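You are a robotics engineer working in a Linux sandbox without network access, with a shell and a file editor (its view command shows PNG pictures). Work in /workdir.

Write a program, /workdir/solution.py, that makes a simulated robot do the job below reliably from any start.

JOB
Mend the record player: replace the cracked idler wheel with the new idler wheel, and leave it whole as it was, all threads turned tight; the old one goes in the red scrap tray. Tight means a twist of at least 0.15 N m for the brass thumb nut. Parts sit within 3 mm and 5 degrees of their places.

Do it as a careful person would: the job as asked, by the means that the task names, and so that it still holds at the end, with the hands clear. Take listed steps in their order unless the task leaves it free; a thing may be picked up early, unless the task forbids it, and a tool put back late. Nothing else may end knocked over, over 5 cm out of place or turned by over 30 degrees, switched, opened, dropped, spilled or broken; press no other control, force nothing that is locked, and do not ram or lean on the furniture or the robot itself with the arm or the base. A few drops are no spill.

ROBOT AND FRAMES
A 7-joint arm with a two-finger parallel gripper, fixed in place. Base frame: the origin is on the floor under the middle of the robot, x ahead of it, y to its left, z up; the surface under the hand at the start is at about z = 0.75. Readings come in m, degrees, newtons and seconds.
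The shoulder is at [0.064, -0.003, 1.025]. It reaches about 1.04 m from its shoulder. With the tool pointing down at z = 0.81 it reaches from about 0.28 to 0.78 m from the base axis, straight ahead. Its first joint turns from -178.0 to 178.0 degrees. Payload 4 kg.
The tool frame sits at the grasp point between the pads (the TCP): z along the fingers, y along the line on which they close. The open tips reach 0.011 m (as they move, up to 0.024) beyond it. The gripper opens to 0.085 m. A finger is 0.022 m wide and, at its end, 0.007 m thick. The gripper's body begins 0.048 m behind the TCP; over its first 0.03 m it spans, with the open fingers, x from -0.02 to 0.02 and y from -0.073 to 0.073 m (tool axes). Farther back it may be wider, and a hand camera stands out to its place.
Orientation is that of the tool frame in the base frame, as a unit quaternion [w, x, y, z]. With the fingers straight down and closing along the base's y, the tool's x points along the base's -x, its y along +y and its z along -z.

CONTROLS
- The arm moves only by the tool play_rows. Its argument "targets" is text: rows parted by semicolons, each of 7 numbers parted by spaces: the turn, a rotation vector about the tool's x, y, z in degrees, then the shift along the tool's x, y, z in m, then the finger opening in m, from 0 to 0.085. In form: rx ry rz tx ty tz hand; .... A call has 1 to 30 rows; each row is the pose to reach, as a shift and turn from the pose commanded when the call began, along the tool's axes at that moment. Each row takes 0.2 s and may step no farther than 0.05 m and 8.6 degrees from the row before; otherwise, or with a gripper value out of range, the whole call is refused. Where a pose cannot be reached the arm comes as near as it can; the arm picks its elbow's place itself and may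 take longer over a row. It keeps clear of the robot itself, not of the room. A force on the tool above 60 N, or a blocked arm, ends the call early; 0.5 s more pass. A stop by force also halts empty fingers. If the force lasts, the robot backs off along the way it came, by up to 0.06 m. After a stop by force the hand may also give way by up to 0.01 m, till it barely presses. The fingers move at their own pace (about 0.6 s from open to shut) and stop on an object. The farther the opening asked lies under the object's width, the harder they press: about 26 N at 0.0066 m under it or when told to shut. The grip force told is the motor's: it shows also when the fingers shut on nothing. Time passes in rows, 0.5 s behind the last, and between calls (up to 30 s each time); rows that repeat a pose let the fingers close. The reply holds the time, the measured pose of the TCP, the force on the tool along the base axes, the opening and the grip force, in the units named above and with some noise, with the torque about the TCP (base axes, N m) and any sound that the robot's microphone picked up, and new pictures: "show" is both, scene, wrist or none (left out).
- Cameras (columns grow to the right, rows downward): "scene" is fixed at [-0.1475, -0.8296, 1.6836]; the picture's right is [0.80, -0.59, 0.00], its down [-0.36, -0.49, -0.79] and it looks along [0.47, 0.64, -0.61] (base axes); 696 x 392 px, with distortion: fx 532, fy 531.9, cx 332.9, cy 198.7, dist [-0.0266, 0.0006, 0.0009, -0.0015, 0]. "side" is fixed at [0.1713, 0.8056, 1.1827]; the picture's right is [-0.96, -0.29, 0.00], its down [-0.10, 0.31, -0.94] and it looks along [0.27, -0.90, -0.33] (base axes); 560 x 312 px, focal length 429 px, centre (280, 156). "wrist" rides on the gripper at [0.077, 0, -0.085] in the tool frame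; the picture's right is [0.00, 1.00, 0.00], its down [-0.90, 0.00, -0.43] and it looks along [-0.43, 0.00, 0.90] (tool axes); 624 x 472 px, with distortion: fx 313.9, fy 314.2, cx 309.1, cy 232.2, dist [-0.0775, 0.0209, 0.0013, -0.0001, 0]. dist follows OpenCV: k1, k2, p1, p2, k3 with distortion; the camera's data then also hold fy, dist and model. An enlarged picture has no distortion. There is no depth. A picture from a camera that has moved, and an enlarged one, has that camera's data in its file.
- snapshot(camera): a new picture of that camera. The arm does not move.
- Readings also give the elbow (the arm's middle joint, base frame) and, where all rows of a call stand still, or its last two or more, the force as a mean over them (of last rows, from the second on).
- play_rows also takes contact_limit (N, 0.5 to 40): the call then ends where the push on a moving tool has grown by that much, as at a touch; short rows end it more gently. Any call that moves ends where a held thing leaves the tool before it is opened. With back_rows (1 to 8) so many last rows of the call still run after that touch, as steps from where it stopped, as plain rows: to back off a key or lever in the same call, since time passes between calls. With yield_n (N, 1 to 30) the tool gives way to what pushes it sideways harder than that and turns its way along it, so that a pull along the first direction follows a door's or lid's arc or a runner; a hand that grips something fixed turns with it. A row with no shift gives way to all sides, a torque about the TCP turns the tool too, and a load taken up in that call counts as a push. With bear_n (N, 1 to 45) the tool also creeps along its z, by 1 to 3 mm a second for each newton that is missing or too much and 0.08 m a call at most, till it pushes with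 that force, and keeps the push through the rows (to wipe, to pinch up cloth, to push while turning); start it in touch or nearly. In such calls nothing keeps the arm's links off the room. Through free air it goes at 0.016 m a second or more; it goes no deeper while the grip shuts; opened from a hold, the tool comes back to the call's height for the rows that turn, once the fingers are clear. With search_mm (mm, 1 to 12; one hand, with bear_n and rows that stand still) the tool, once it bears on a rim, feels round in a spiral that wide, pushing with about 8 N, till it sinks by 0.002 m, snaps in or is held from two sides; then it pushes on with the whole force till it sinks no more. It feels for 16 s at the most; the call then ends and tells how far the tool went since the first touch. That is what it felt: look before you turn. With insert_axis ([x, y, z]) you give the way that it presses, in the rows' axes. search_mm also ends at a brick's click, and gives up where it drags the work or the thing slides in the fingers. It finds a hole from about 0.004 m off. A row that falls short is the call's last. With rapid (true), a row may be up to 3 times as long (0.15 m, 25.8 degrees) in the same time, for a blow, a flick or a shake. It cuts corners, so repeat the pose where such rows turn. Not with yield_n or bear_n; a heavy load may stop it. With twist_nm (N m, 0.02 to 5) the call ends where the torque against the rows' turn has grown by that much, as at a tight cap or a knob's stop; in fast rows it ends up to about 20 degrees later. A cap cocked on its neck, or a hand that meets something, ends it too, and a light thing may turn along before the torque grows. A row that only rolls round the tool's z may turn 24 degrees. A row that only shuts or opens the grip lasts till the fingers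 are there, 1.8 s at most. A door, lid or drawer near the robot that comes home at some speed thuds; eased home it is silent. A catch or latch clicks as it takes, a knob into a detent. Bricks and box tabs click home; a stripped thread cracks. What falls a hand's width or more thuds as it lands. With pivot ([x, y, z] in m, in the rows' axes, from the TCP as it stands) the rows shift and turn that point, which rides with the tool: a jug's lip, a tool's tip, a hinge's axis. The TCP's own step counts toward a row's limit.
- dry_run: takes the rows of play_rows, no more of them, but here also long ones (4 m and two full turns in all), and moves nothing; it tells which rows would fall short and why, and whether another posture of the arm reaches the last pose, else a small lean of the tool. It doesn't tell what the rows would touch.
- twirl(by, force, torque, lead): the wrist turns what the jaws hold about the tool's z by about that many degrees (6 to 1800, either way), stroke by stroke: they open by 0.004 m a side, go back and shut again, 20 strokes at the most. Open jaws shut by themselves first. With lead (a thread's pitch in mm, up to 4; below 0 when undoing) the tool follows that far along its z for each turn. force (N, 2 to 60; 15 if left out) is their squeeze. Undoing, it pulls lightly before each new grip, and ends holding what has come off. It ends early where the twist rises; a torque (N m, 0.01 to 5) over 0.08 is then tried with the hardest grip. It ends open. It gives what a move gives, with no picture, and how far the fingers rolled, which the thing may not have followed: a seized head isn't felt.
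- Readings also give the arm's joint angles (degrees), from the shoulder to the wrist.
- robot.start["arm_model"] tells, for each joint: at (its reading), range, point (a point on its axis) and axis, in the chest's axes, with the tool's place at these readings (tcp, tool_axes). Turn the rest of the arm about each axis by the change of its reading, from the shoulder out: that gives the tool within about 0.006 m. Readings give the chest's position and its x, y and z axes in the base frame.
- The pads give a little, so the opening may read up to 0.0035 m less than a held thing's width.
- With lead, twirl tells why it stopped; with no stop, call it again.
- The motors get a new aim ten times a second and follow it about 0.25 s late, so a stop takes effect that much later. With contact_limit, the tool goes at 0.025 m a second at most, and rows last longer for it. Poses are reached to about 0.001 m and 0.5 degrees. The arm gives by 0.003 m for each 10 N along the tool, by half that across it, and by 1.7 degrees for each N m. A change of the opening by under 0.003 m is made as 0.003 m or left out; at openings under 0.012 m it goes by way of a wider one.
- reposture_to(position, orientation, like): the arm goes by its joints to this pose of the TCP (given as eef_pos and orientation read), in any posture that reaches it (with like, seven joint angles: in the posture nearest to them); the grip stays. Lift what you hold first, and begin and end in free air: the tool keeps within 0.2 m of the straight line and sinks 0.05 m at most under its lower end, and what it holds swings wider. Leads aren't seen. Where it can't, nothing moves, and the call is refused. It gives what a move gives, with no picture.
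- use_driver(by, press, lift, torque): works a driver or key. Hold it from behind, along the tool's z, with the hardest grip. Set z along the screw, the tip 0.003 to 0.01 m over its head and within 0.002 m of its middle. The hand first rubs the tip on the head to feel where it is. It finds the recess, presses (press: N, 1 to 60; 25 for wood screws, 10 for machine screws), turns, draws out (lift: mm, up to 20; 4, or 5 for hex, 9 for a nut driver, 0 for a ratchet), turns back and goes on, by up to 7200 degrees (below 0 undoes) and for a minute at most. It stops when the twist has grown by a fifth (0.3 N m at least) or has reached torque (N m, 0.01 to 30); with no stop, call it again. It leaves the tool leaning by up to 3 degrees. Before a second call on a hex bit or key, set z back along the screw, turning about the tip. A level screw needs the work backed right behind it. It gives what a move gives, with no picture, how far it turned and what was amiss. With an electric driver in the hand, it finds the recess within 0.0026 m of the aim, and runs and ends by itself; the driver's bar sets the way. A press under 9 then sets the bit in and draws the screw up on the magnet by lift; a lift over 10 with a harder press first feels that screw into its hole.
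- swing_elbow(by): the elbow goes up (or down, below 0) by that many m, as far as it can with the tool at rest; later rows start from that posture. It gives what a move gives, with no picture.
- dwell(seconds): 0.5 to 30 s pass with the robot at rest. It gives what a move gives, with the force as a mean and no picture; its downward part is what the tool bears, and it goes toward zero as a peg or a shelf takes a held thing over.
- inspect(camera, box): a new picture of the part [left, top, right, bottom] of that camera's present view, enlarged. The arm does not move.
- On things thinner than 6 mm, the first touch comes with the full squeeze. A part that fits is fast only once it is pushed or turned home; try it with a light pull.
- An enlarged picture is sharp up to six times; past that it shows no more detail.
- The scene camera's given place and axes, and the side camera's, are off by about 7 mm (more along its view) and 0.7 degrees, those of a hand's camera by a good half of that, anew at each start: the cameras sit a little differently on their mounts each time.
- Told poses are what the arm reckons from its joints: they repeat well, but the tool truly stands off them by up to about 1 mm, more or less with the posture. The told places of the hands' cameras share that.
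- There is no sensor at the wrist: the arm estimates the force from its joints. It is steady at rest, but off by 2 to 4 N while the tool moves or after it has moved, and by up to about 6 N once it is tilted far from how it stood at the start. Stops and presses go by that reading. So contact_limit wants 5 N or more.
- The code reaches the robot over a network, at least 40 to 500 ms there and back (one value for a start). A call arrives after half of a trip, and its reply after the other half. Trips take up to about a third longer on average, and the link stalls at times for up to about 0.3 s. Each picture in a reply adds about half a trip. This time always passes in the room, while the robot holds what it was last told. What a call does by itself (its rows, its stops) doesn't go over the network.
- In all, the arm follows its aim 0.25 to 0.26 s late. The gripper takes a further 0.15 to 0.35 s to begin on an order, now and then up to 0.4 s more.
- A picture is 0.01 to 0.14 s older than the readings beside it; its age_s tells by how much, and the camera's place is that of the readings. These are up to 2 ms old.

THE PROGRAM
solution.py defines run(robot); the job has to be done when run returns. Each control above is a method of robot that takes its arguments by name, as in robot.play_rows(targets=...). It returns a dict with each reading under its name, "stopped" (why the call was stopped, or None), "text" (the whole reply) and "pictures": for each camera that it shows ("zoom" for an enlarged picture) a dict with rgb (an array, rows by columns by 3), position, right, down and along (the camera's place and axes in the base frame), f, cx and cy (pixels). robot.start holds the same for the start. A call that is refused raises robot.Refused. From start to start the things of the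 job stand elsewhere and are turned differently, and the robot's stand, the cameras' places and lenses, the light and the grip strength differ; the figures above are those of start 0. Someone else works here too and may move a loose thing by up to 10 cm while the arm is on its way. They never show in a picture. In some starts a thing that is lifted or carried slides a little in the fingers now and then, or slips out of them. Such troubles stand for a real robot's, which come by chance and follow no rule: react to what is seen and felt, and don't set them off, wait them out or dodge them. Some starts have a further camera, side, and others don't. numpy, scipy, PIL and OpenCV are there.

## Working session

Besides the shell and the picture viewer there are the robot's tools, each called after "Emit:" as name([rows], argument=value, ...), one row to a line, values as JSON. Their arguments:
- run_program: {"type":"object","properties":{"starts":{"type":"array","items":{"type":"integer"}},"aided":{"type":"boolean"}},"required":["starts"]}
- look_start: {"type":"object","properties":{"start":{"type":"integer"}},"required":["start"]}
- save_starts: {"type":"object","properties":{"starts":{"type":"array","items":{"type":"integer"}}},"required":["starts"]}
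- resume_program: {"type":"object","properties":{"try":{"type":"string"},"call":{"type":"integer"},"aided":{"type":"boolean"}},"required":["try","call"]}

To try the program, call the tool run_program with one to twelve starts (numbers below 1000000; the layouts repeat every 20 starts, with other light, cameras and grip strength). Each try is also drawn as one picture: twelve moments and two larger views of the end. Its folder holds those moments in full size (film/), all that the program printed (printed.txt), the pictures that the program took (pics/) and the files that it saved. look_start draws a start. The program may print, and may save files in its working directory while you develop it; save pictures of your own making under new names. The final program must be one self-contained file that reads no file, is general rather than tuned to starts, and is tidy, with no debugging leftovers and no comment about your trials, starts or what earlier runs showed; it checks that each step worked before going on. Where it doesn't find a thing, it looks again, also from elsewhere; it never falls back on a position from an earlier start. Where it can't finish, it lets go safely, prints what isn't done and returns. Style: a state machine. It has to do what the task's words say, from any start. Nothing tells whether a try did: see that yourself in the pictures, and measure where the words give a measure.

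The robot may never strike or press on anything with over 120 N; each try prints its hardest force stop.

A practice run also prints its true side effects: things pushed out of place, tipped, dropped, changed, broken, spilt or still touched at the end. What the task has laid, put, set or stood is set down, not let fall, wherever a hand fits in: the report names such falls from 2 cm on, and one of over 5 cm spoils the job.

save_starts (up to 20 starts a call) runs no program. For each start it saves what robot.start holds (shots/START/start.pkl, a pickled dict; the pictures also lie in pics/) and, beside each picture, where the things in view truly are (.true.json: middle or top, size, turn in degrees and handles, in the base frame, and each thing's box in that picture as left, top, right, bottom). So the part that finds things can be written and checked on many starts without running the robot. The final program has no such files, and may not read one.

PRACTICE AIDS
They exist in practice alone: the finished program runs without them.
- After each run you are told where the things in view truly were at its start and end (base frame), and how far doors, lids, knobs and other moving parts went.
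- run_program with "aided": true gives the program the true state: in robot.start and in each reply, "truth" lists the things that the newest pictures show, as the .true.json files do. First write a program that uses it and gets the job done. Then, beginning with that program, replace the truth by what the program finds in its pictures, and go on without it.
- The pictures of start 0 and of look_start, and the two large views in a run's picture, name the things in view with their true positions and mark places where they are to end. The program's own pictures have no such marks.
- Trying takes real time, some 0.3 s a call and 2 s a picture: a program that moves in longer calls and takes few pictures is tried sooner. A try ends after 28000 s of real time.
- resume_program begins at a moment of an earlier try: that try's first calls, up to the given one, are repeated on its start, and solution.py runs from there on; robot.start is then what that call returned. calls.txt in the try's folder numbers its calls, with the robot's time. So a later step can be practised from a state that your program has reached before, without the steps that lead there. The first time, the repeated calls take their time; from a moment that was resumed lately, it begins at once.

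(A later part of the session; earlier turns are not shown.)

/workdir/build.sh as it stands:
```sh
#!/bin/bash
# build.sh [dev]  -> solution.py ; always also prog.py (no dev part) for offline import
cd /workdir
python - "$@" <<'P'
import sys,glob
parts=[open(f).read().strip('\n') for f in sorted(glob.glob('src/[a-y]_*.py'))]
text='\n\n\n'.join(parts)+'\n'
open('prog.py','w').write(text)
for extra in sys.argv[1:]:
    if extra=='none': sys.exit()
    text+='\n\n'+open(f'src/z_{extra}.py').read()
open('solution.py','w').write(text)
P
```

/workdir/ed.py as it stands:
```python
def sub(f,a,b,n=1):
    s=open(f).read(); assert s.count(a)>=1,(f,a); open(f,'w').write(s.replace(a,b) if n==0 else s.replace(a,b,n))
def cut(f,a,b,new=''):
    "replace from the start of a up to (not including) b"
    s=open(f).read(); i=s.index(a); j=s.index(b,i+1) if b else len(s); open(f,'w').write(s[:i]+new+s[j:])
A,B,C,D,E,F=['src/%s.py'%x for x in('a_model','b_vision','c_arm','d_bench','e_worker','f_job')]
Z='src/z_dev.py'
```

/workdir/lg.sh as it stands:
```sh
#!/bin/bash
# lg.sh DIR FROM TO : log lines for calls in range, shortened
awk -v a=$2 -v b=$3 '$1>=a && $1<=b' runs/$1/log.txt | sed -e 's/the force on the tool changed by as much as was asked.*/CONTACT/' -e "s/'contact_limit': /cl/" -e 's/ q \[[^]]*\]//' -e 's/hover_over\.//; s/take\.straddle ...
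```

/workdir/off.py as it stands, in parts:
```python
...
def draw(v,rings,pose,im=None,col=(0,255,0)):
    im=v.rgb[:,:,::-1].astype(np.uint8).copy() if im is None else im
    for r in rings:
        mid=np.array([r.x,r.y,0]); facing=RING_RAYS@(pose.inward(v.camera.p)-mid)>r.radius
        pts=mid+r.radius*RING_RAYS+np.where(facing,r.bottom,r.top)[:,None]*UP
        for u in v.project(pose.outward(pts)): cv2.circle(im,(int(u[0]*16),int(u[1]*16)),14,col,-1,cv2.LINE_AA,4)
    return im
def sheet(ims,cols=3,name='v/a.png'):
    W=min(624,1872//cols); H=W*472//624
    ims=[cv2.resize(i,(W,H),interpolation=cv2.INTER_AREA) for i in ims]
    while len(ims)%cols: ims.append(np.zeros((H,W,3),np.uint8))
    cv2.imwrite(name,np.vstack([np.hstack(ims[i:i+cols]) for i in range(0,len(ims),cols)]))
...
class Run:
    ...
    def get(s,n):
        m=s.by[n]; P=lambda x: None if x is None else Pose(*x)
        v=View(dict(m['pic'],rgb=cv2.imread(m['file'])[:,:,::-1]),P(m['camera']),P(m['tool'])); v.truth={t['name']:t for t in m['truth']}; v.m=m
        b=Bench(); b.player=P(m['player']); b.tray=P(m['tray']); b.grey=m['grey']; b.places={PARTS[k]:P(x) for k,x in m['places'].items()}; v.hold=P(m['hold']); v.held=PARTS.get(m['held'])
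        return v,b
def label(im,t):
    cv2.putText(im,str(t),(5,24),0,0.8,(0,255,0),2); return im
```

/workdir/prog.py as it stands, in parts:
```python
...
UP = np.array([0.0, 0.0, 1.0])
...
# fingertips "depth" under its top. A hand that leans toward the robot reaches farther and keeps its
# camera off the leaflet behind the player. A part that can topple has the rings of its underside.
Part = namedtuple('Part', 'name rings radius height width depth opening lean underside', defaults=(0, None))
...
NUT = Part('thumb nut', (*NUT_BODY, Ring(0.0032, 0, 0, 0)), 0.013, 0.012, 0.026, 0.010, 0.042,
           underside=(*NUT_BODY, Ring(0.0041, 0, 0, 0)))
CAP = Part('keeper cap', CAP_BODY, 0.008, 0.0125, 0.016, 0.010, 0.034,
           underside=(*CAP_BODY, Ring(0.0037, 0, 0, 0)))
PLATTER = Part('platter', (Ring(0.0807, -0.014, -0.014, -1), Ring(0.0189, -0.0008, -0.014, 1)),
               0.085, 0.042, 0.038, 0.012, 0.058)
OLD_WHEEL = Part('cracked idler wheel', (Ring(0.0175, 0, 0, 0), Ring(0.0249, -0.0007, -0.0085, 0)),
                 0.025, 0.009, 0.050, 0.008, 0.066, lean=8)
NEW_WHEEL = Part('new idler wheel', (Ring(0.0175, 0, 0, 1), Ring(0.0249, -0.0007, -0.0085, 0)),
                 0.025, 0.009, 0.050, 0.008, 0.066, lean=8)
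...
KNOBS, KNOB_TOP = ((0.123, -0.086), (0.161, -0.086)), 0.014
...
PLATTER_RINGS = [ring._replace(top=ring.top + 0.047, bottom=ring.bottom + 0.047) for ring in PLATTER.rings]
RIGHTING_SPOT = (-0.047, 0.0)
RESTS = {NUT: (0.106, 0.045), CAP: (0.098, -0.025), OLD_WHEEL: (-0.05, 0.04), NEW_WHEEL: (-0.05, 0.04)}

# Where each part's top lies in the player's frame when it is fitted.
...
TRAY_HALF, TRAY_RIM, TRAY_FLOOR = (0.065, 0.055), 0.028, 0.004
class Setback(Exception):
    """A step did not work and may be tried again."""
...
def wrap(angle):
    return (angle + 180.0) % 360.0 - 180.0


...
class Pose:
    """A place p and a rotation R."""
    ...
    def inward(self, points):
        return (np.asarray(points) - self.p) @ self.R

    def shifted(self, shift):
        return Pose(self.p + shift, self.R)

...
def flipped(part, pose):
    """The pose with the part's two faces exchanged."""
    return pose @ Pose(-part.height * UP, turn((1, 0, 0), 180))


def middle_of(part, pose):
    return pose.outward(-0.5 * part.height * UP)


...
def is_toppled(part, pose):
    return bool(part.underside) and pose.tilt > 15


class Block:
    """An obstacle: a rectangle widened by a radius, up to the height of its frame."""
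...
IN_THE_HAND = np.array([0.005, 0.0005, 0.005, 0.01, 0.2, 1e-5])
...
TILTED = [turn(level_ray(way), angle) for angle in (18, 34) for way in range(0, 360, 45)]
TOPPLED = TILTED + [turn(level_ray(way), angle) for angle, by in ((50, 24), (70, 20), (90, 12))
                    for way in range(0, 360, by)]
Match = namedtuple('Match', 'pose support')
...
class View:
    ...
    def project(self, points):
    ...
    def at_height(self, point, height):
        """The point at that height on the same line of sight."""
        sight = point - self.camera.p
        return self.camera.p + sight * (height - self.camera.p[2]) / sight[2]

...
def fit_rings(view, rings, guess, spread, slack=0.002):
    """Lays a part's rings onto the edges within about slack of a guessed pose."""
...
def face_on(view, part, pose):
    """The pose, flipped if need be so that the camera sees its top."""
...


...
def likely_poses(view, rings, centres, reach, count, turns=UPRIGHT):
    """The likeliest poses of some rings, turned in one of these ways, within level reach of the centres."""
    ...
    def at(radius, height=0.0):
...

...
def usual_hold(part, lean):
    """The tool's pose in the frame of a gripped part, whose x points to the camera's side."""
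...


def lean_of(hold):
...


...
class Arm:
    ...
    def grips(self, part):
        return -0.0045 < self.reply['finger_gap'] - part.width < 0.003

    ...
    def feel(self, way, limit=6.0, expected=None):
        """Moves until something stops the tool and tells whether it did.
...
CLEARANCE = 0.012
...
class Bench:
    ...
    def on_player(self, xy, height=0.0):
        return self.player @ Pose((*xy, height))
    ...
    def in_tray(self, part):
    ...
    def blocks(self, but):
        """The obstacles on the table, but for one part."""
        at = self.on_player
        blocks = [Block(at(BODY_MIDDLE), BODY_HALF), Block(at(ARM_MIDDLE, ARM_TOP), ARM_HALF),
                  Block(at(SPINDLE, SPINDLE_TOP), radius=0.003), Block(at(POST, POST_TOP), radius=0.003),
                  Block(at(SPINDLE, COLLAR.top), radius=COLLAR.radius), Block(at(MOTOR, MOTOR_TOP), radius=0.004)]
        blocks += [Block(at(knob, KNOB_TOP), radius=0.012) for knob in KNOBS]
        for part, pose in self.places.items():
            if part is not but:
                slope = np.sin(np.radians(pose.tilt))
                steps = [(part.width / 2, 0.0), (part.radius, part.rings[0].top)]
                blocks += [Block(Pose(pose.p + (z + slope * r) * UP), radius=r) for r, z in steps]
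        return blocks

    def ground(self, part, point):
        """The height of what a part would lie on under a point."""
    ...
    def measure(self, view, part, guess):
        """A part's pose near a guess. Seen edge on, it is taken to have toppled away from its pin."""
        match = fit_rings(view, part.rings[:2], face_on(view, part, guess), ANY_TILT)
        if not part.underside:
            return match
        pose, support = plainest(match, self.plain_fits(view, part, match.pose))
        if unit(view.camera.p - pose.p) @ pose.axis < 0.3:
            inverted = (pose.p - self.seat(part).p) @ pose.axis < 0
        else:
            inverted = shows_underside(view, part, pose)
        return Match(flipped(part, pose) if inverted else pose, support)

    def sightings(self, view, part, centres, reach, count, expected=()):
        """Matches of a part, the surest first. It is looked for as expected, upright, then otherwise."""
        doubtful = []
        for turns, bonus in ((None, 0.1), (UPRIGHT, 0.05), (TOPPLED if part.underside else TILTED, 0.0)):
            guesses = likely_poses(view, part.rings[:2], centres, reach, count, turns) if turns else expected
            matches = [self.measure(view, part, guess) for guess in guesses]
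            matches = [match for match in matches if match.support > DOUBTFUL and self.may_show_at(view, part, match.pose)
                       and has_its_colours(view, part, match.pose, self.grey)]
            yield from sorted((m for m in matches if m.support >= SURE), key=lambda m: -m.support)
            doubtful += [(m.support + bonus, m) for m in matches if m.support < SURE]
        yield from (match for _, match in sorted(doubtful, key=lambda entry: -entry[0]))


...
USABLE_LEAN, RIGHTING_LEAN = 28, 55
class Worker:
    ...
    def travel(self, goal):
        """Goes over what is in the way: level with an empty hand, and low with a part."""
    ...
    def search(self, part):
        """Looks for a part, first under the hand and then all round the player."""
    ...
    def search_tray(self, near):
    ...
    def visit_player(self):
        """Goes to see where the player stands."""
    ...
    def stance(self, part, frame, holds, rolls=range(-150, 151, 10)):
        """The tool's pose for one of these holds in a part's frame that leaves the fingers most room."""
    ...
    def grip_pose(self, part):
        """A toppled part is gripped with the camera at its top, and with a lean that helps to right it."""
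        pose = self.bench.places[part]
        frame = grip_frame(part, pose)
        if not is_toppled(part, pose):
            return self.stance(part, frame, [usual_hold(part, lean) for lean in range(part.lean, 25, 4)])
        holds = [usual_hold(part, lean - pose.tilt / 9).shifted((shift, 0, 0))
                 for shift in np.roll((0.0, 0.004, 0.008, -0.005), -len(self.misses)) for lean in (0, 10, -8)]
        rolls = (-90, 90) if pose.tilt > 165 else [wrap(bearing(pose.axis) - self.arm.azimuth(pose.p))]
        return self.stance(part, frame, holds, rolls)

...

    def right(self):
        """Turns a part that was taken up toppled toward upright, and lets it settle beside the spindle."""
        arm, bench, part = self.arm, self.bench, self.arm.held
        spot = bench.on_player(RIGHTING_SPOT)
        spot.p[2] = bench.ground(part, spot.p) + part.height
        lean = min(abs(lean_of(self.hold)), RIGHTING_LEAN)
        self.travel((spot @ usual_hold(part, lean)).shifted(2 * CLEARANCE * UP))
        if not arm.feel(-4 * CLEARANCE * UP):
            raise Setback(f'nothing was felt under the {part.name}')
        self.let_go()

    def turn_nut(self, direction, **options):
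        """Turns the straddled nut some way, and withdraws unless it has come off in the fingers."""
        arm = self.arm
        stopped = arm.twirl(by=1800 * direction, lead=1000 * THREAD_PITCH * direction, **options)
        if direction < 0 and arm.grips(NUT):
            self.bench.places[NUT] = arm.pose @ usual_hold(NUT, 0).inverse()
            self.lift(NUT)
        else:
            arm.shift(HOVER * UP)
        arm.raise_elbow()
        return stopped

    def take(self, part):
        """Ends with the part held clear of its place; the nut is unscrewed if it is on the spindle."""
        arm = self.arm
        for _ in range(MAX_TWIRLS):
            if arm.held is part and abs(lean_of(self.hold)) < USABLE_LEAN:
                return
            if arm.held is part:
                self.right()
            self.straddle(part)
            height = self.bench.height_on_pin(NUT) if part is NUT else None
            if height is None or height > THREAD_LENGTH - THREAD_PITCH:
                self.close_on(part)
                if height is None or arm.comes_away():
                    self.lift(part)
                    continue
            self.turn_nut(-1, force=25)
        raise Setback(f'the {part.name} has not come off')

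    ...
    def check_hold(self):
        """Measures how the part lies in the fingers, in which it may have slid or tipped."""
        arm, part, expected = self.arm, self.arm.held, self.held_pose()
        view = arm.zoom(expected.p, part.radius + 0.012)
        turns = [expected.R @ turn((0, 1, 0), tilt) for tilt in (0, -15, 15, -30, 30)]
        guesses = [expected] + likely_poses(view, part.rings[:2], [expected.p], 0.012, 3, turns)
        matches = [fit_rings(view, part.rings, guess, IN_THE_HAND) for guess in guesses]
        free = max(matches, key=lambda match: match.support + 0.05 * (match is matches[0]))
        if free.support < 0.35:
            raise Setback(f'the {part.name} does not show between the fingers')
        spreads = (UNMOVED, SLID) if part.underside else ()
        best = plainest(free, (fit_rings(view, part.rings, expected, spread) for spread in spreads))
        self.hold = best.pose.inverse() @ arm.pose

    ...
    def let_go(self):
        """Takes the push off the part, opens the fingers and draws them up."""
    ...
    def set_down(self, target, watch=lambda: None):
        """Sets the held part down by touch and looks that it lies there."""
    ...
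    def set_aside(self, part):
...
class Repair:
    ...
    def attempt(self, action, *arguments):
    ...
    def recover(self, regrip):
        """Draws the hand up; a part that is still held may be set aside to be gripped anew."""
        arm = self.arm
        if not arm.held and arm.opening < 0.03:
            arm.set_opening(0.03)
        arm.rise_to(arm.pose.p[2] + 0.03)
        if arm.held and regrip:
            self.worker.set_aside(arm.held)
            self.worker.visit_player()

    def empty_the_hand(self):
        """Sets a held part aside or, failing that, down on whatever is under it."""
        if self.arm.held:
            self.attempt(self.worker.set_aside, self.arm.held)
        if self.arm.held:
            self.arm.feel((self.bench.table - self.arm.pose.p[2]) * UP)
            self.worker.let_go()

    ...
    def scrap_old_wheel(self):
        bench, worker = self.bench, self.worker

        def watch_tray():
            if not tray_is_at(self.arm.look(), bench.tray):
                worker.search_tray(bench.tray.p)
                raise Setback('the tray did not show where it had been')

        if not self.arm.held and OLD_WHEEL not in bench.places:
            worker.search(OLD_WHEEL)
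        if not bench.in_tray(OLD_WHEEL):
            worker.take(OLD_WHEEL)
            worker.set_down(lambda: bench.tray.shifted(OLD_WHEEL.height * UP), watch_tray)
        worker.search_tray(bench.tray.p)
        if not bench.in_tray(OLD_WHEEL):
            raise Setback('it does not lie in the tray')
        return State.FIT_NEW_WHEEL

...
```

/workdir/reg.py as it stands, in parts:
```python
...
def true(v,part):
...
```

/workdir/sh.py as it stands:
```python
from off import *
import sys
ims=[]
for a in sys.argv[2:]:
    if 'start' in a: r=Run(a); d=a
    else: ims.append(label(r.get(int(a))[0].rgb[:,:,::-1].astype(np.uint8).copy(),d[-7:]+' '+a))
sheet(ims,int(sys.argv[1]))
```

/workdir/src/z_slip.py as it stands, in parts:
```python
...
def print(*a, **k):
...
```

View /workdir/v/a.png

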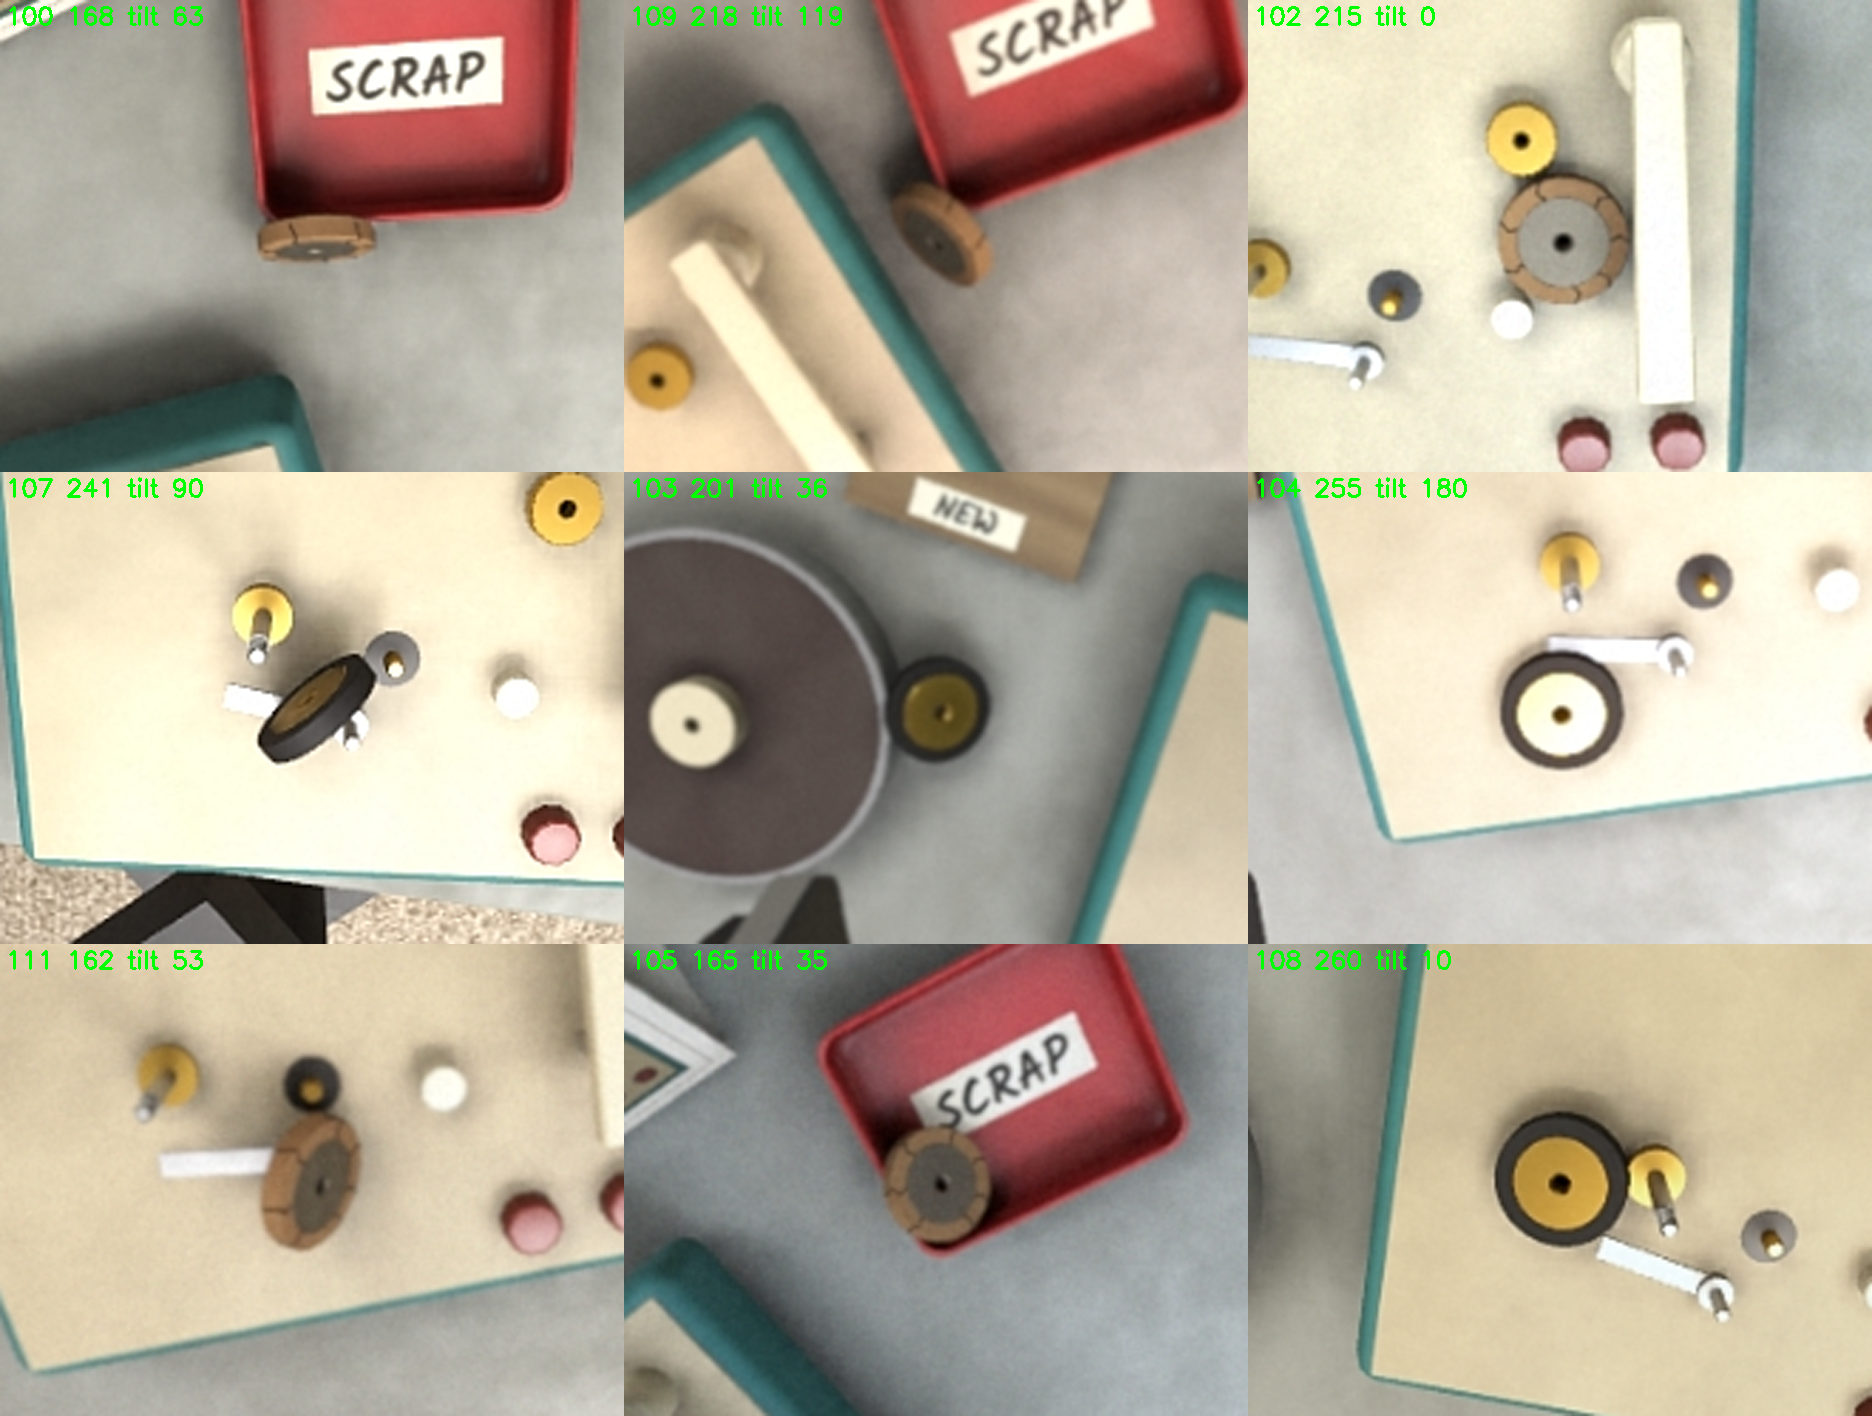

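```bash
cd /workdir; cat > u7.py <<'E'
from reg import *
ims=[]
for d in ('104','106','111','105','110','108'):
    d='020_start'+d; r=Run(d); k=0
    n0=[int(l.split()[0]) for l in open(f'runs/{d}/log.txt') if 'DROP new' in l][0]
    for m in r.meta:
        if m['n']>n0 and m['tag'].startswith('fit_new') and m['tag'].endswith('zoom') and ('look_at' in m['tag']) and k<2:
            v,b=r.get(m['n']); c,t=true(v,NEW_WHEEL); k+=1
            ims.append(label(v.rgb[:,:,::-1].astype(np.uint8).copy(),f"{d[9:]} {m['n']} tilt {t}"))
sheet(ims,4)
E
python u7.py; ./lg.sh 020_start106 283 312 150
```

```text
283  589.1   HOLD keeper cap slid(tool) [20.0 6.3 -0.8] tilt 30.1 | err(tool) [14.8 6.7 42.7] tilt 3
284  591.5 slide_on.bring_over.move 5  [314.2 305.0 870.8] F [1.9, -2.9, -1.2] g 0.0127 36.3  
285  591.5   TRACK [0.2 0.4 0.0] yaw -45.38 support 0.8
286  591.5   HOLD keeper cap slid(tool) [2.9 -5.8 1.1] tilt 0.2 | err(tool) [17.1 1.3 44.5] tilt 28
287  593.1 slide_on.bring_over.move 2  [315.9 299.7 869.6] F [0.9, -2.3, -0.1] g 0.0127 36.0  
288  593.1   TRACK [0.2 -0.1 0.0] yaw -45.31 support 0.81
289  593.1   HOLD keeper cap slid(tool) [1.0 -3.8 -0.3] tilt 1.0 | err(tool) [17.9 -2.5 43.3] tilt 28
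290  594.6 slide_on.bring_over.move 2  [319.9 296.3 869.7] F [3.1, -2.7, -0.3] g 0.0127 36.0  
291  596.2 slide_on.feel 2 {cl6.0} [318.7 295.5 857.5] F [2.0, -3.4, 0.6] g 0.0127 35.9 stopped in row 2: CONTACT
292  597.0 slide_on.feel 1  [318.7 295.9 857.3] F [0.4, -4.5, 1.3] g 0.0127 36.1  
293  597.8 slide_on.feel 1  [319.1 295.7 857.5] F [1.2, -3.7, -0.1] g 0.0127 36.5  
294  609.6 slide_on.press.play 6 {'bear_n': 9, 'search_mm': 4} [310.4 291.9 851.7] F [1.1, -6.2, 6.1] g 0.0123 35.7  ['the tool went since the first t
295  610.7 slide_on.feel 1 {cl6.0} [310.6 291.8 852.2] F [1.4, -5.8, 2.8] g 0.0123 35.7 stopped in row 1: CONTACT
296  611.5 slide_on.feel 1  [310.6 291.8 852.0] F [0.8, -7.9, 5.8] g 0.0123 36.3  
297  612.4 slide_on.feel 1  [310.5 291.8 852.1] F [1.5, -7.5, 4.1] g 0.0123 36.3  
298  614.2 press.play 6 {'bear_n': 16.0} [310.6 291.3 851.2] F [-1.4, -9.0, 15.2] g 0.0123 36.0  
299  616.0 press.play 6 {'bear_n': 26.0} [310.6 291.5 850.5] F [-3.7, -12.7, 25.7] g 0.0123 36.3  
299  616.0 SETBACK it has not snapped home
300  617.2 attempt.recover.rise_to.move 3  [311.5 293.9 869.2] F [3.1, -4.4, -2.1] g 0.0123 36.3  
301  623.2 attempt.recover.set_aside.take.right.travel 21  [299.5 416.2 904.9] F [0.7, -3.9, -0.4] g 0.0123 36.1  
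302  624.7 attempt.recover.set_aside.take.right.travel.move 4  [299.2 416.2 873.6] F [2.9, -2.2, 0.8] g 0.0123 36.9  
303  626.9 attempt.recover.set_aside.take.right.feel 3 {cl6.0} [299.1 416.2 846.1] F [1.8, -2.9, 1.8] g 0.0123 36.2 stopped in row 3: CONTACT
304  627.7 attempt.recover.set_aside.take.right.feel 1  [299.2 416.4 846.1] F [1.4, -3.2, 5.2] g 0.0123 36.5  
305  628.5 attempt.recover.set_aside.take.right.feel 1  [299.1 416.4 846.2] F [2.2, -2.4, 1.5] g 0.0123 35.7  
306  629.7 attempt.recover.set_aside.take.right.let_go.set_opening.play 1  [299.1 416.3 846.1] F [3.0, -3.2, 0.6] g 0.0344 0.1  
307  630.7 attempt.recover.set_aside.take.right.let_go 2  [299.2 416.8 871.9] F [1.8, -1.8, -0.5] g 0.0344 0.0  
308  635.9 attempt.recover.set_aside.str.travel 22  [319.4 398.3 915.3] F [0.7, -2.3, -0.7] g 0.0344 0.1  
309  636.9 attempt.recover.set_aside.str.travel 2  [321.2 397.6 915.4] F [2.2, -2.2, -1.8] g 0.0344 0.1  
310  637.9 attempt.recover.set_aside.str.travel.move 2  [320.6 398.4 885.5] F [0.9, -1.7, -2.6] g 0.0344 0.0  
311  637.9   LOOK keeper cap False [(0.54, 89)] | err [23.9 -27.8 10.8] tilt 87
312  642.0 attempt.recover.set_aside.str.travel 14  [333.3 378.6 916.5] F [1.1, -2.2, -1.6] g 0.0344 0.1  
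```

View /workdir/v/a.png

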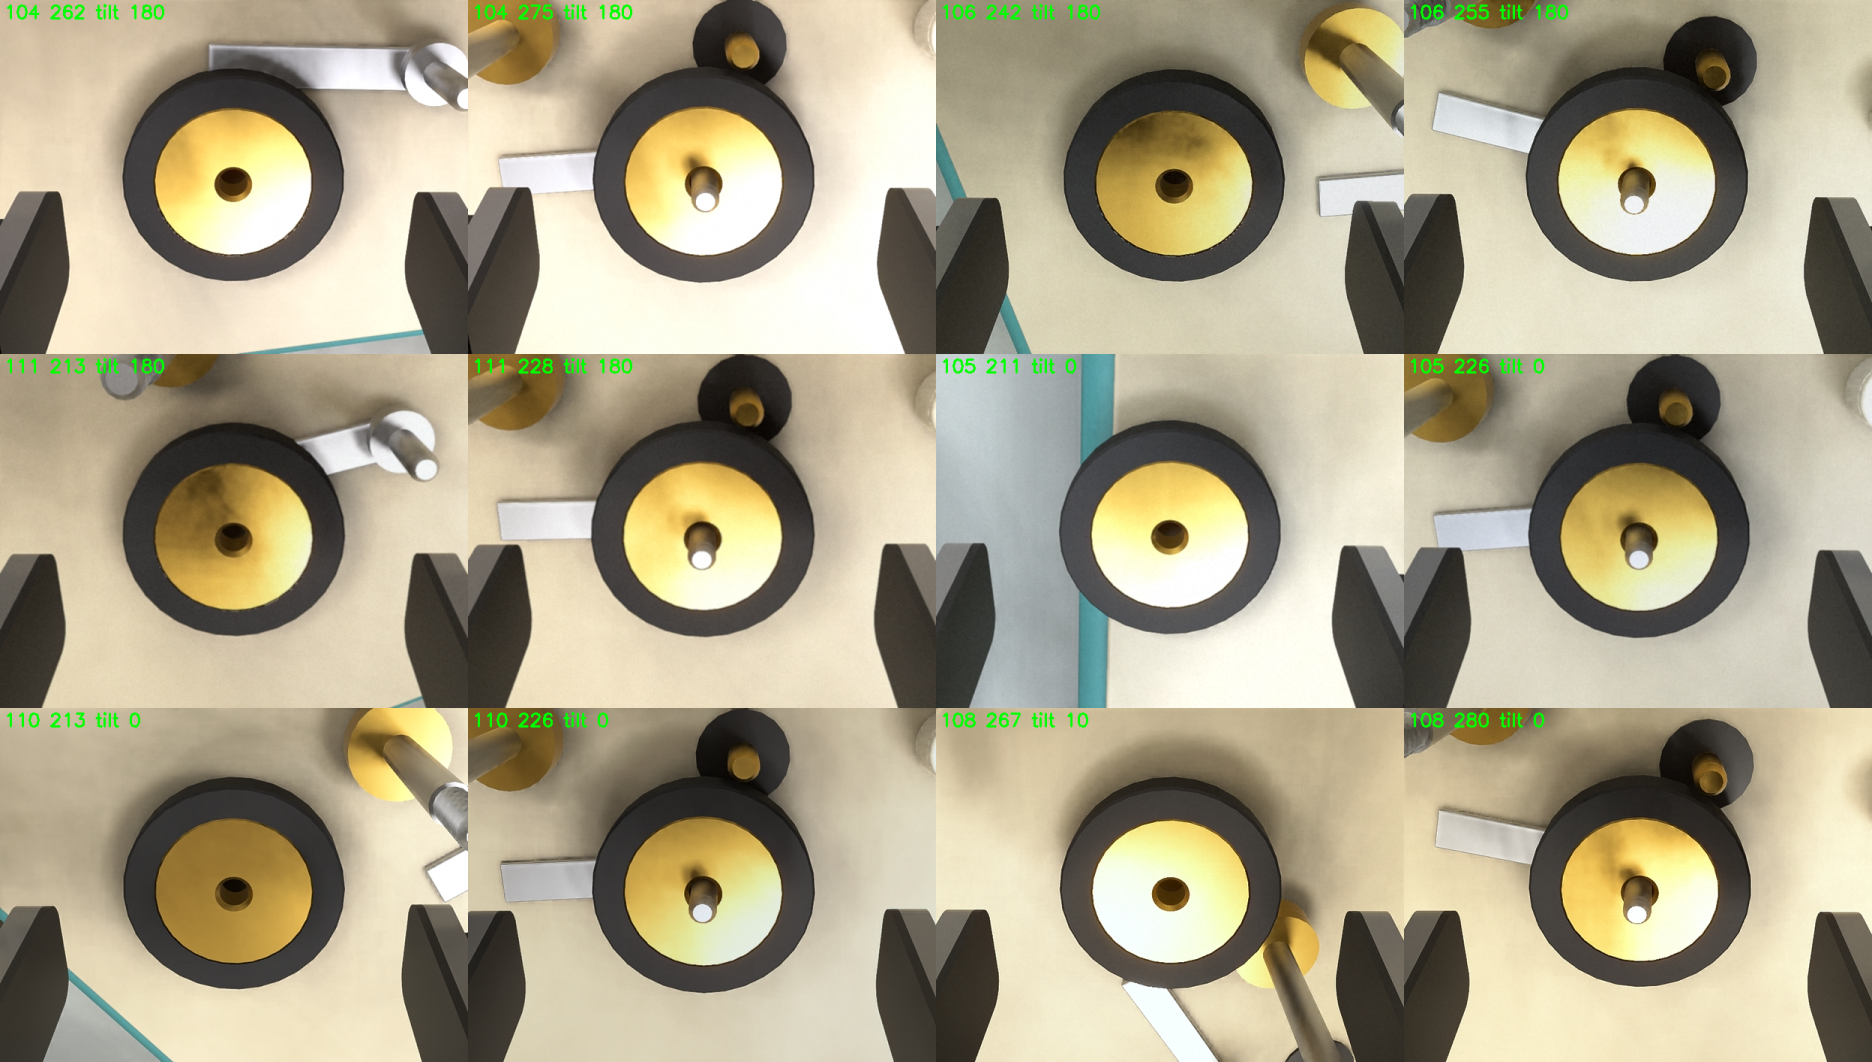

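```bash
cd /workdir; ./lg.sh 020_start106 266 283 150;  ./lg.sh 020_start106 311 362 150 | grep -E "LOOK|PICK|HOLD|SETB|close_on"; python sh.py 4 020_start106 268 271 272 275 283 286 311 314 2>&1 | tail -1
```

```text
266  566.8 slide_on.bring_over.travel.look_down_on.rise_to.move 6  [348.4 313.1 1070.1] F [2.0, -2.6, -0.4] g 0.0851 0.1  
267  567.8 slide_on.bring_over.travel.look_down_on.move 2  [372.5 332.2 1068.3] F [1.1, -2.0, 0.0] g 0.0851 0.1  
268  567.8   DROP keeper cap at [52.8 -37.9 63.0] -> [52.6 -38.0 21.3] tilt 0
268  567.8 SETBACK T0
269  569.2 attempt.recover.rise_to.move 3  [371.7 331.8 1098.8] F [1.9, -3.3, -2.2] g 0.0851 0.0  
269  569.2 STATE FIT_CAP
270  570.5 slide_on.str.search.lookouts.look_down_on.move 3  [392.8 353.6 1069.1] F [0.2, -2.0, -0.6] g 0.0851 0.0  
272  570.5   PICK keeper cap True [(0.87, 0)] [351.2 309.9 840.1] 0 | true [351.0 310.0 841.0] 0
273  576.9 slide_on.str.travel 13  [351.0 310.0 1070.2] F [2.3, -1.2, 1.4] g 0.0344 0.0  
274  579.1 slide_on.str.travel.move 8  [351.0 309.7 886.4] F [1.1, -2.2, 0.9] g 0.0344 0.1  
275  579.1   LOOK keeper cap True [(0.85, 0)] moved [-0.4 -0.2 0.0] tilt 0.0 pin None | err [-0.2 -0.3 -0.8] tilt 0
276  580.7 slide_on.str.move 2  [351.0 309.7 886.7] F [1.1, -2.6, -0.1] g 0.0344 0.0  
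277  582.3 slide_on.str.feel 2 {cl6.0} [351.0 310.4 860.9] F [1.9, -2.3, -1.5] g 0.0344 0.1  
278  583.5 slide_on.take.close_on.set_opening.play 1  [351.0 310.5 861.3] F [2.0, -2.0, -1.2] g 0.016 41.5  
279  584.6 slide_on.take.lift 1 {cl30} [350.6 309.9 873.3] F [1.9, -1.8, -2.1] g 0.016 42.0  
280  588.1 slide_on.bring_over.travel 14  [334.9 319.6 882.8] F [2.2, -1.7, -1.2] g 0.0127 36.3  
281  589.1 slide_on.bring_over.travel.move 2  [334.0 319.3 882.8] F [2.4, -1.5, -0.4] g 0.0127 35.3  
282  589.1   TRACK [-0.1 -0.1 0.0] yaw -45.24 support 0.85
283  589.1   HOLD keeper cap slid(tool) [20.0 6.3 -0.8] tilt 30.1 | err(tool) [14.8 6.7 42.7] tilt 3
311  637.9   LOOK keeper cap False [(0.54, 89)] | err [23.9 -27.8 10.8] tilt 87
314  643.2   LOOK keeper cap False [(0.44, 0)] | err [47.9 -51.2 -0.4] tilt 87
317  649.2   LOOK keeper cap False [(0.59, 90)] | err [42.3 -62.4 5.9] tilt 87
320  655.0   LOOK keeper cap False [None] | err [34.0 -52.3 7.6] tilt 87
324  662.2   PICK keeper cap True [(0.85, 89)] [298.3 425.8 827.8] 89 | true [297.0 426.0 828.0] 87
327  682.0   LOOK keeper cap True [(0.86, 90)] moved [-1.5 0.8 -0.3] tilt 89.5 pin None | err [-0.2 0.4 -0.4] tilt 87
330  686.2 attempt.recover.set_aside.take.close_on.set_opening.play 1  [292.2 425.3 847.8] F [0.6, -2.2, -0.3] g 0.016 41.8  
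343  711.4   LOOK keeper cap False [(0.89, 0)] | err [4.5 -5.3 3.6] tilt 0
346  715.1   LOOK keeper cap True [(0.91, 0)] moved [-0.2 -0.2 -0.0] tilt 0.0 pin None | err [0.3 -0.4 -0.2] tilt 0
349  719.6 attempt.recover.set_aside.take.close_on.set_opening.play 1  [302.3 411.9 847.1] F [1.9, -1.9, -0.9] g 0.016 41.8  
353  725.6   HOLD keeper cap slid(tool) [-0.2 1.4 1.1] tilt 0.2 | err(tool) [-0.7 0.3 1.9] tilt 0
358  730.9   LOOK keeper cap True [(0.89, 0)] moved [0.7 0.2 1.5] tilt 0.0 pin None | err [0.2 -0.7 -0.1] tilt 0
```

```bash
cd /workdir; python sh.py 3 020_start106 275 282 283 285 311 314 2>&1 | tail -1
```

```text
(no output)
```

View /workdir/v/a.png

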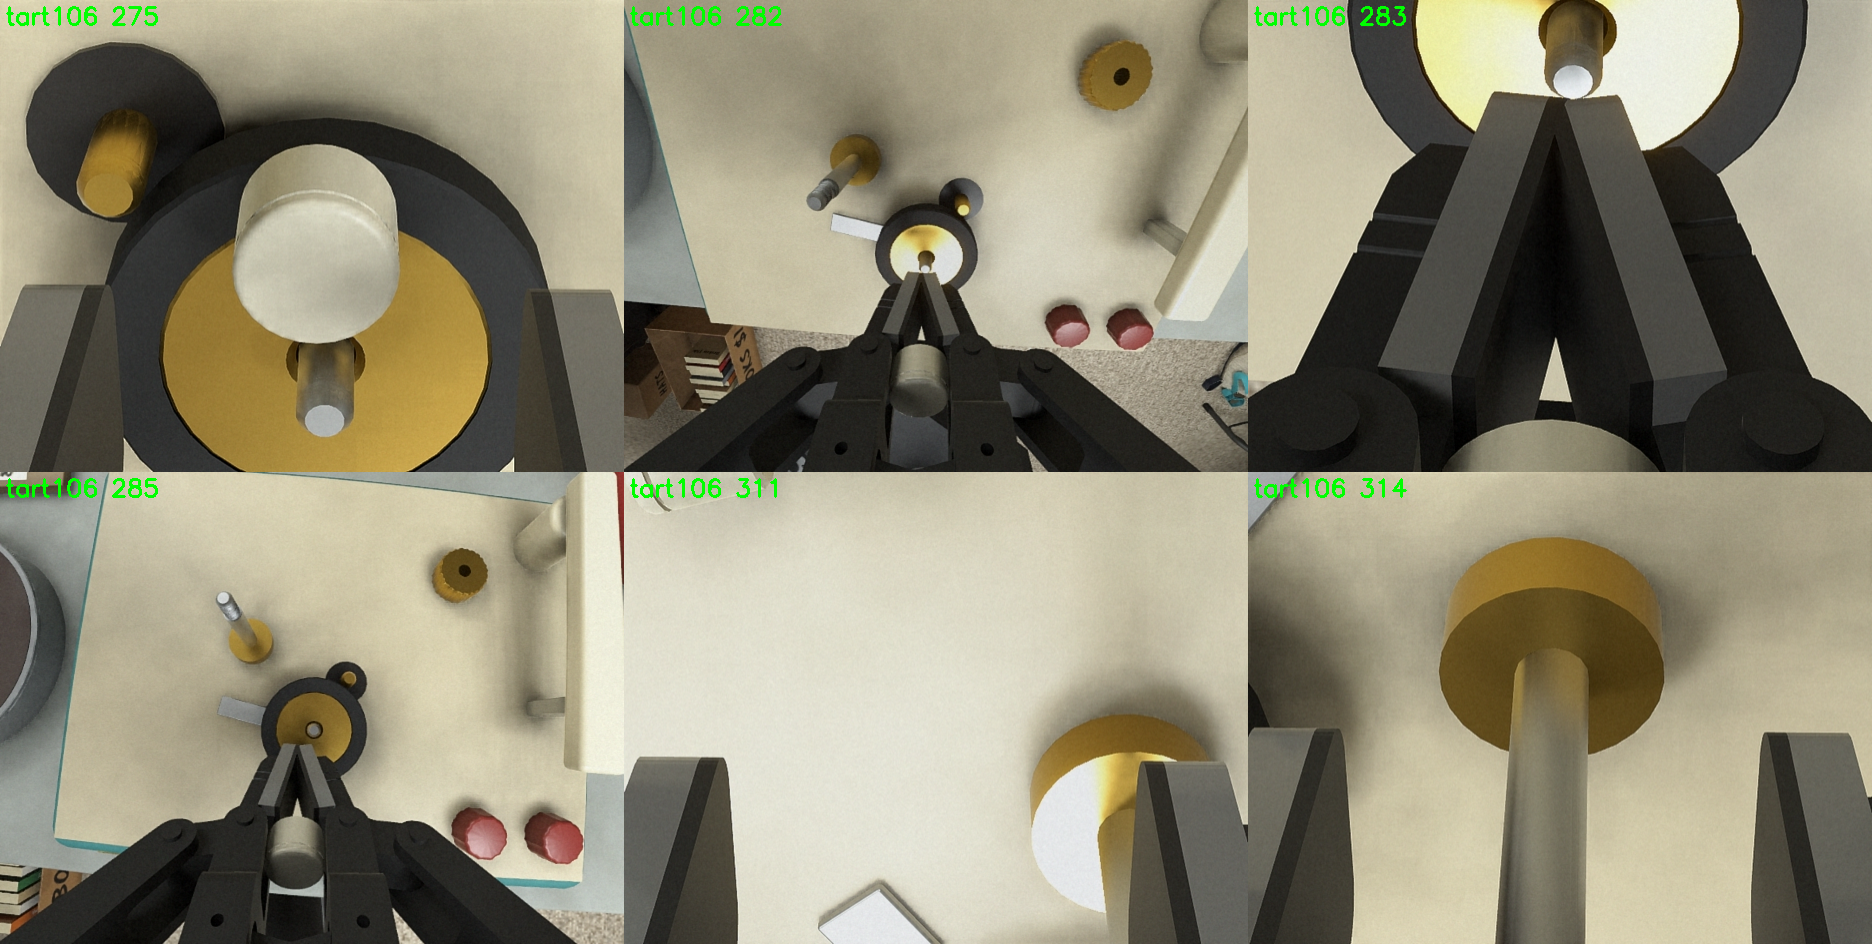

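```bash
cd /workdir; python - <<'E'
import glob,re,collections,numpy as np
G=collections.defaultdict(list)
for f in glob.glob('runs/0[12][04789]_start*/log.txt'):
    last=None
    for l in open(f):
        m=re.search(r' g (\S+) ',l)
        if m: last=float(m.group(1))
        m=re.search(r'HOLD (\w+ \w+|platter)',l)
        if m: G[m.group(1)].append(last)
for k,a in G.items(): print(k,len(a),np.round(1e3*np.percentile(a,[0,2,5,50,95,100]),1))
E
grep -h -E "LOOK|PICK|SETB" runs/020_start107/log.txt | awk '$1>241 && $1<480' | cut -c1-150 | grep -v "False \[\] None" | head -20
```

```text
thumb nut 83 [25.1 25.1 25.2 25.6 26.1 26.1]
platter slid 83 [36.7 36.7 36.7 37.6 38.1 38.1]
keeper cap 90 [12.7 12.7 15.5 15.6 16.1 16.1]
cracked idler 34 [49.  49.1 49.1 49.6 50.1 50.2]
new idler 37 [49.  49.1 49.1 49.6 50.  50.2]
254  635.9   PICK new idler wheel True [(0.52, 0)] [129.1 520.1 814.2] 0 | true [294.0 301.0 845.0] 90
257  645.2   LOOK new idler wheel False [(0.5, 0)] | err [-164.9 219.1 -30.8] tilt 90
260  648.8   LOOK new idler wheel False [(0.5, 0)] | err [-170.9 213.3 -46.5] tilt 90
263  654.0   LOOK new idler wheel False [None] | err [-171.4 212.7 -47.6] tilt 90
306  750.0 SETBACK the new idler wheel is nowhere to be seen
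335  809.5   PICK new idler wheel True [(0.53, 0)] [129.2 520.2 814.1] 0 | true [294.0 301.0 845.0] 90
338  818.7   LOOK new idler wheel False [(0.52, 0)] | err [-164.8 219.2 -30.9] tilt 90
341  822.5   LOOK new idler wheel False [(0.54, 0)] | err [-170.8 213.1 -46.7] tilt 90
344  827.7   LOOK new idler wheel False [None] | err [-170.9 212.4 -48.0] tilt 90
348  834.0   PICK new idler wheel False [None] None None | true [294.0 301.0 845.0] 90
352  840.2   PICK new idler wheel False [None] None None | true [294.0 301.0 845.0] 90
355  846.5   PICK new idler wheel False [None] None None | true [294.0 301.0 845.0] 90
387  927.5 SETBACK the new idler wheel is nowhere to be seen
416  992.7   PICK new idler wheel True [(0.54, 0)] [129.0 520.0 813.8] 0 | true [294.0 301.0 845.0] 90
419 1002.7   LOOK new idler wheel False [(0.54, 0)] | err [-165.0 219.0 -31.2] tilt 90
422 1006.4   LOOK new idler wheel False [(0.52, 0)] | err [-170.7 213.0 -47.0] tilt 90
425 1011.6   LOOK new idler wheel False [None] | err [-171.4 212.6 -47.9] tilt 90
429 1017.9   PICK new idler wheel False [None] None None | true [294.0 301.0 845.0] 90
433 1024.3   PICK new idler wheel False [None] None None | true [294.0 301.0 845.0] 90
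453 1074.3   PICK new idler wheel True [(0.44, 45)] [519.1 695.4 766.8] 45 | true [294.0 301.0 845.0] 90
```

```bash
cd /workdir; python - <<'E'
from ed import *
# model
sub(A,'''A part that can topple has the rings of its underside.''','''A small part also has the rings of its underside;
# the wheels are alike on both faces.''')
sub(A,'''RIGHTING_SPOT = (-0.047, 0.0)
RESTS = {NUT: (0.106, 0.045), CAP: (0.098, -0.025), OLD_WHEEL: (-0.05, 0.04), NEW_WHEEL: (-0.05, 0.04)}
''','''REGRIP_SPOT = (-0.047, 0.0)
RESTS = {NUT: (0.106, 0.045), CAP: (0.098, -0.025)}
''')
sub(A,'return bool(part.underside) and pose.tilt > 15','return part is not PLATTER and pose.tilt > 15')
# arm
sub(C,"return -0.0045 < self.reply['finger_gap'] - part.width < 0.003","return abs(self.reply['finger_gap'] - part.width) < 0.0025")
# bench
sub(D,'''        blocks += [Block(at(knob, KNOB_TOP), radius=0.012) for knob in KNOBS]
''','''        blocks += [Block(at(knob, KNOB_TOP), radius=0.012) for knob in KNOBS]
        if self.tray:
            walls = [(side * way * TRAY_HALF, (1 - way) * TRAY_HALF) for way in np.eye(2) for side in (-1, 1)]
            blocks += [Block(self.tray @ Pose((*middle, TRAY_RIM - TRAY_FLOOR)), half, 0.003)
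                       for middle, half in walls]
''')
sub(D,'''        if not part.underside:
            return match
''','''        if not part.underside:
            return Match(flipped(part, match.pose), match.support) if match.pose.tilt > 100 else match
''')
sub(D,"(TOPPLED if part.underside else TILTED, 0.0)","(TILTED if part is PLATTER else TOPPLED, 0.0)")
# worker
cut(E,'    def right(self):','    def turn_nut','''    def put_down(self):
        """Sets the held part down by touch alone to be gripped anew, turned toward upright if need be."""
        arm, bench, part = self.arm, self.bench, self.arm.held
        hold = usual_hold(part, np.clip(wrap(lean_of(self.hold) - 90) + 90, -20, RIGHTING_LEAN))
        spot = bench.on_player(REGRIP_SPOT)
        spot.p[2] = bench.ground(part, spot.p) + part.height
        tool = self.stance(part, bench.platter_rest, [hold]) if part is PLATTER else spot @ hold
        self.travel(tool.shifted(2.5 * CLEARANCE * UP))
        if not arm.feel(-5 * CLEARANCE * UP):
            raise Setback(f'nothing was felt under the {part.name}')
        self.let_go()

''')
sub(E,'                self.right()','                self.put_down()')
sub(E,'''        guesses = [expected] + likely_poses(view, part.rings[:2], [expected.p], 0.012, 3, turns)
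        matches = [fit_rings(view, part.rings, guess, IN_THE_HAND) for guess in guesses]
''','''        guesses = [expected] + likely_poses(view, part.rings[:2], [expected.p], 0.012, 3, turns)
        matches = [fit_rings(view, part.rings, guess, IN_THE_HAND) for guess in guesses
                   if abs(expected.inward(guess.p)[1]) < 0.003]
''')
sub(E,'''        if free.support < 0.35:
            raise Setback(f'the {part.name} does not show between the fingers')''','''        if free.support < 0.35 or not arm.grips(part):
            raise Setback(f'the {part.name} does not lie between the pads')''')
sub(E,'''            return self.stance(part, frame, [usual_hold(part, lean) for lean in range(part.lean, 25, 4)])
''','''            shifts = (0.0, 0.006, -0.006) if self.misses else (0.0,)
            return self.stance(part, frame, [usual_hold(part, lean).shifted((shift, 0, 0))
                                             for shift in shifts for lean in range(part.lean, 25, 4)])
''')
# job
sub(F,'''            self.worker.set_aside(arm.held)
            self.worker.visit_player()''','''            self.worker.put_down()
            self.worker.visit_player()''')
sub(F,'''a part that is still held may be set aside to be gripped anew''','''a part that is still held may be put down to be gripped anew''')
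sub(F,'''        """Sets a held part aside or, failing that, down on whatever is under it."""
        if self.arm.held:
            self.attempt(self.worker.set_aside, self.arm.held)''','''        """Puts a held part down on a free spot or, failing that, on whatever is under it."""
        if self.arm.held:
            self.attempt(self.worker.put_down)''')
cut(F,'        if not self.arm.held and OLD_WHEEL not in','        worker.search_tray(bench.tray.p)\n        if not bench.in_tray','''        if not (bench.in_tray(OLD_WHEEL) and len(worker.misses) > 2):
            worker.take(OLD_WHEEL)
            worker.set_down(lambda: bench.tray.shifted(OLD_WHEEL.height * UP), watch_tray)
''')
E
./build.sh none; cat > u8.py <<'E'
from reg import *
import time
ims=[]
for d,part,k in (('100',OLD_WHEEL,4),('109',OLD_WHEEL,4),('107',NEW_WHEEL,4),('111',OLD_WHEEL,1),('103',NEW_WHEEL,1),('104',OLD_WHEEL,1),('105',OLD_WHEEL,1)):
    d='020_start'+d; r=Run(d)
    n0=[int(l.split()[0]) for l in open(f'runs/{d}/log.txt') if 'DROP '+part.name in l][0]
    for m in r.meta:
        if m['n']>n0 and m['tag'].endswith('search.zoom') and k:
            v,b=r.get(m['n']); c,t=true(v,part)
            if c is None or np.abs(v.project(c)-[312,236]).max()>230: continue
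            k-=1; t0=time.time()
            point=v.at_height(v.camera.p+v.camera.axis,b.table)
            centres=[np.array([*point[:2],b.table+part.height+z]) for z in (0.01,0.08,0.115)]
            ms=[x for x,_ in zip(b.sightings(v,part,centres,0.17,40),range(3))]
            print(d,m['n'],t,'%.1fs'%(time.time()-t0),[(round(x.support,2),round(x.pose.tilt),round(1e3*np.linalg.norm(middle_of(part,x.pose)-c))) for x in ms])
            im=v.rgb[:,:,::-1].astype(np.uint8).copy()
            for x in ms[:1]: draw(v,part.rings,face_on(v,part,x.pose),im)
            ims.append(label(im,f"{d[9:]} {m['n']}"))
sheet(ims,4)
E
python u8.py
```

```text
020_start100 171 63 3.1s []
020_start100 174 63 2.8s [(np.float64(0.72), 63, 2)]
020_start100 176 63 3.0s []
020_start100 241 63 2.9s [(np.float64(0.7), 62, 3)]
020_start109 221 119 2.9s []
020_start109 224 119 3.0s []
020_start109 290 119 3.7s []
020_start109 316 119 3.7s []
020_start107 244 90 3.6s []
020_start107 250 90 3.7s []
020_start107 285 90 3.7s []
020_start107 332 90 3.7s []
020_start111 165 53 3.6s [(np.float64(0.88), 54, 5)]
020_start103 204 36 3.8s [(np.float64(0.97), 33, 3), (np.float64(0.95), 34, 3), (np.float64(0.94), 34, 3)]
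020_start104 199 23 3.5s [(np.float64(0.54), 28, 25), (np.float64(0.52), 43, 33), (np.float64(0.45), 5, 19)]
020_start105 168 35 3.8s [(np.float64(0.77), 34, 4), (np.float64(0.77), 34, 4)]
```

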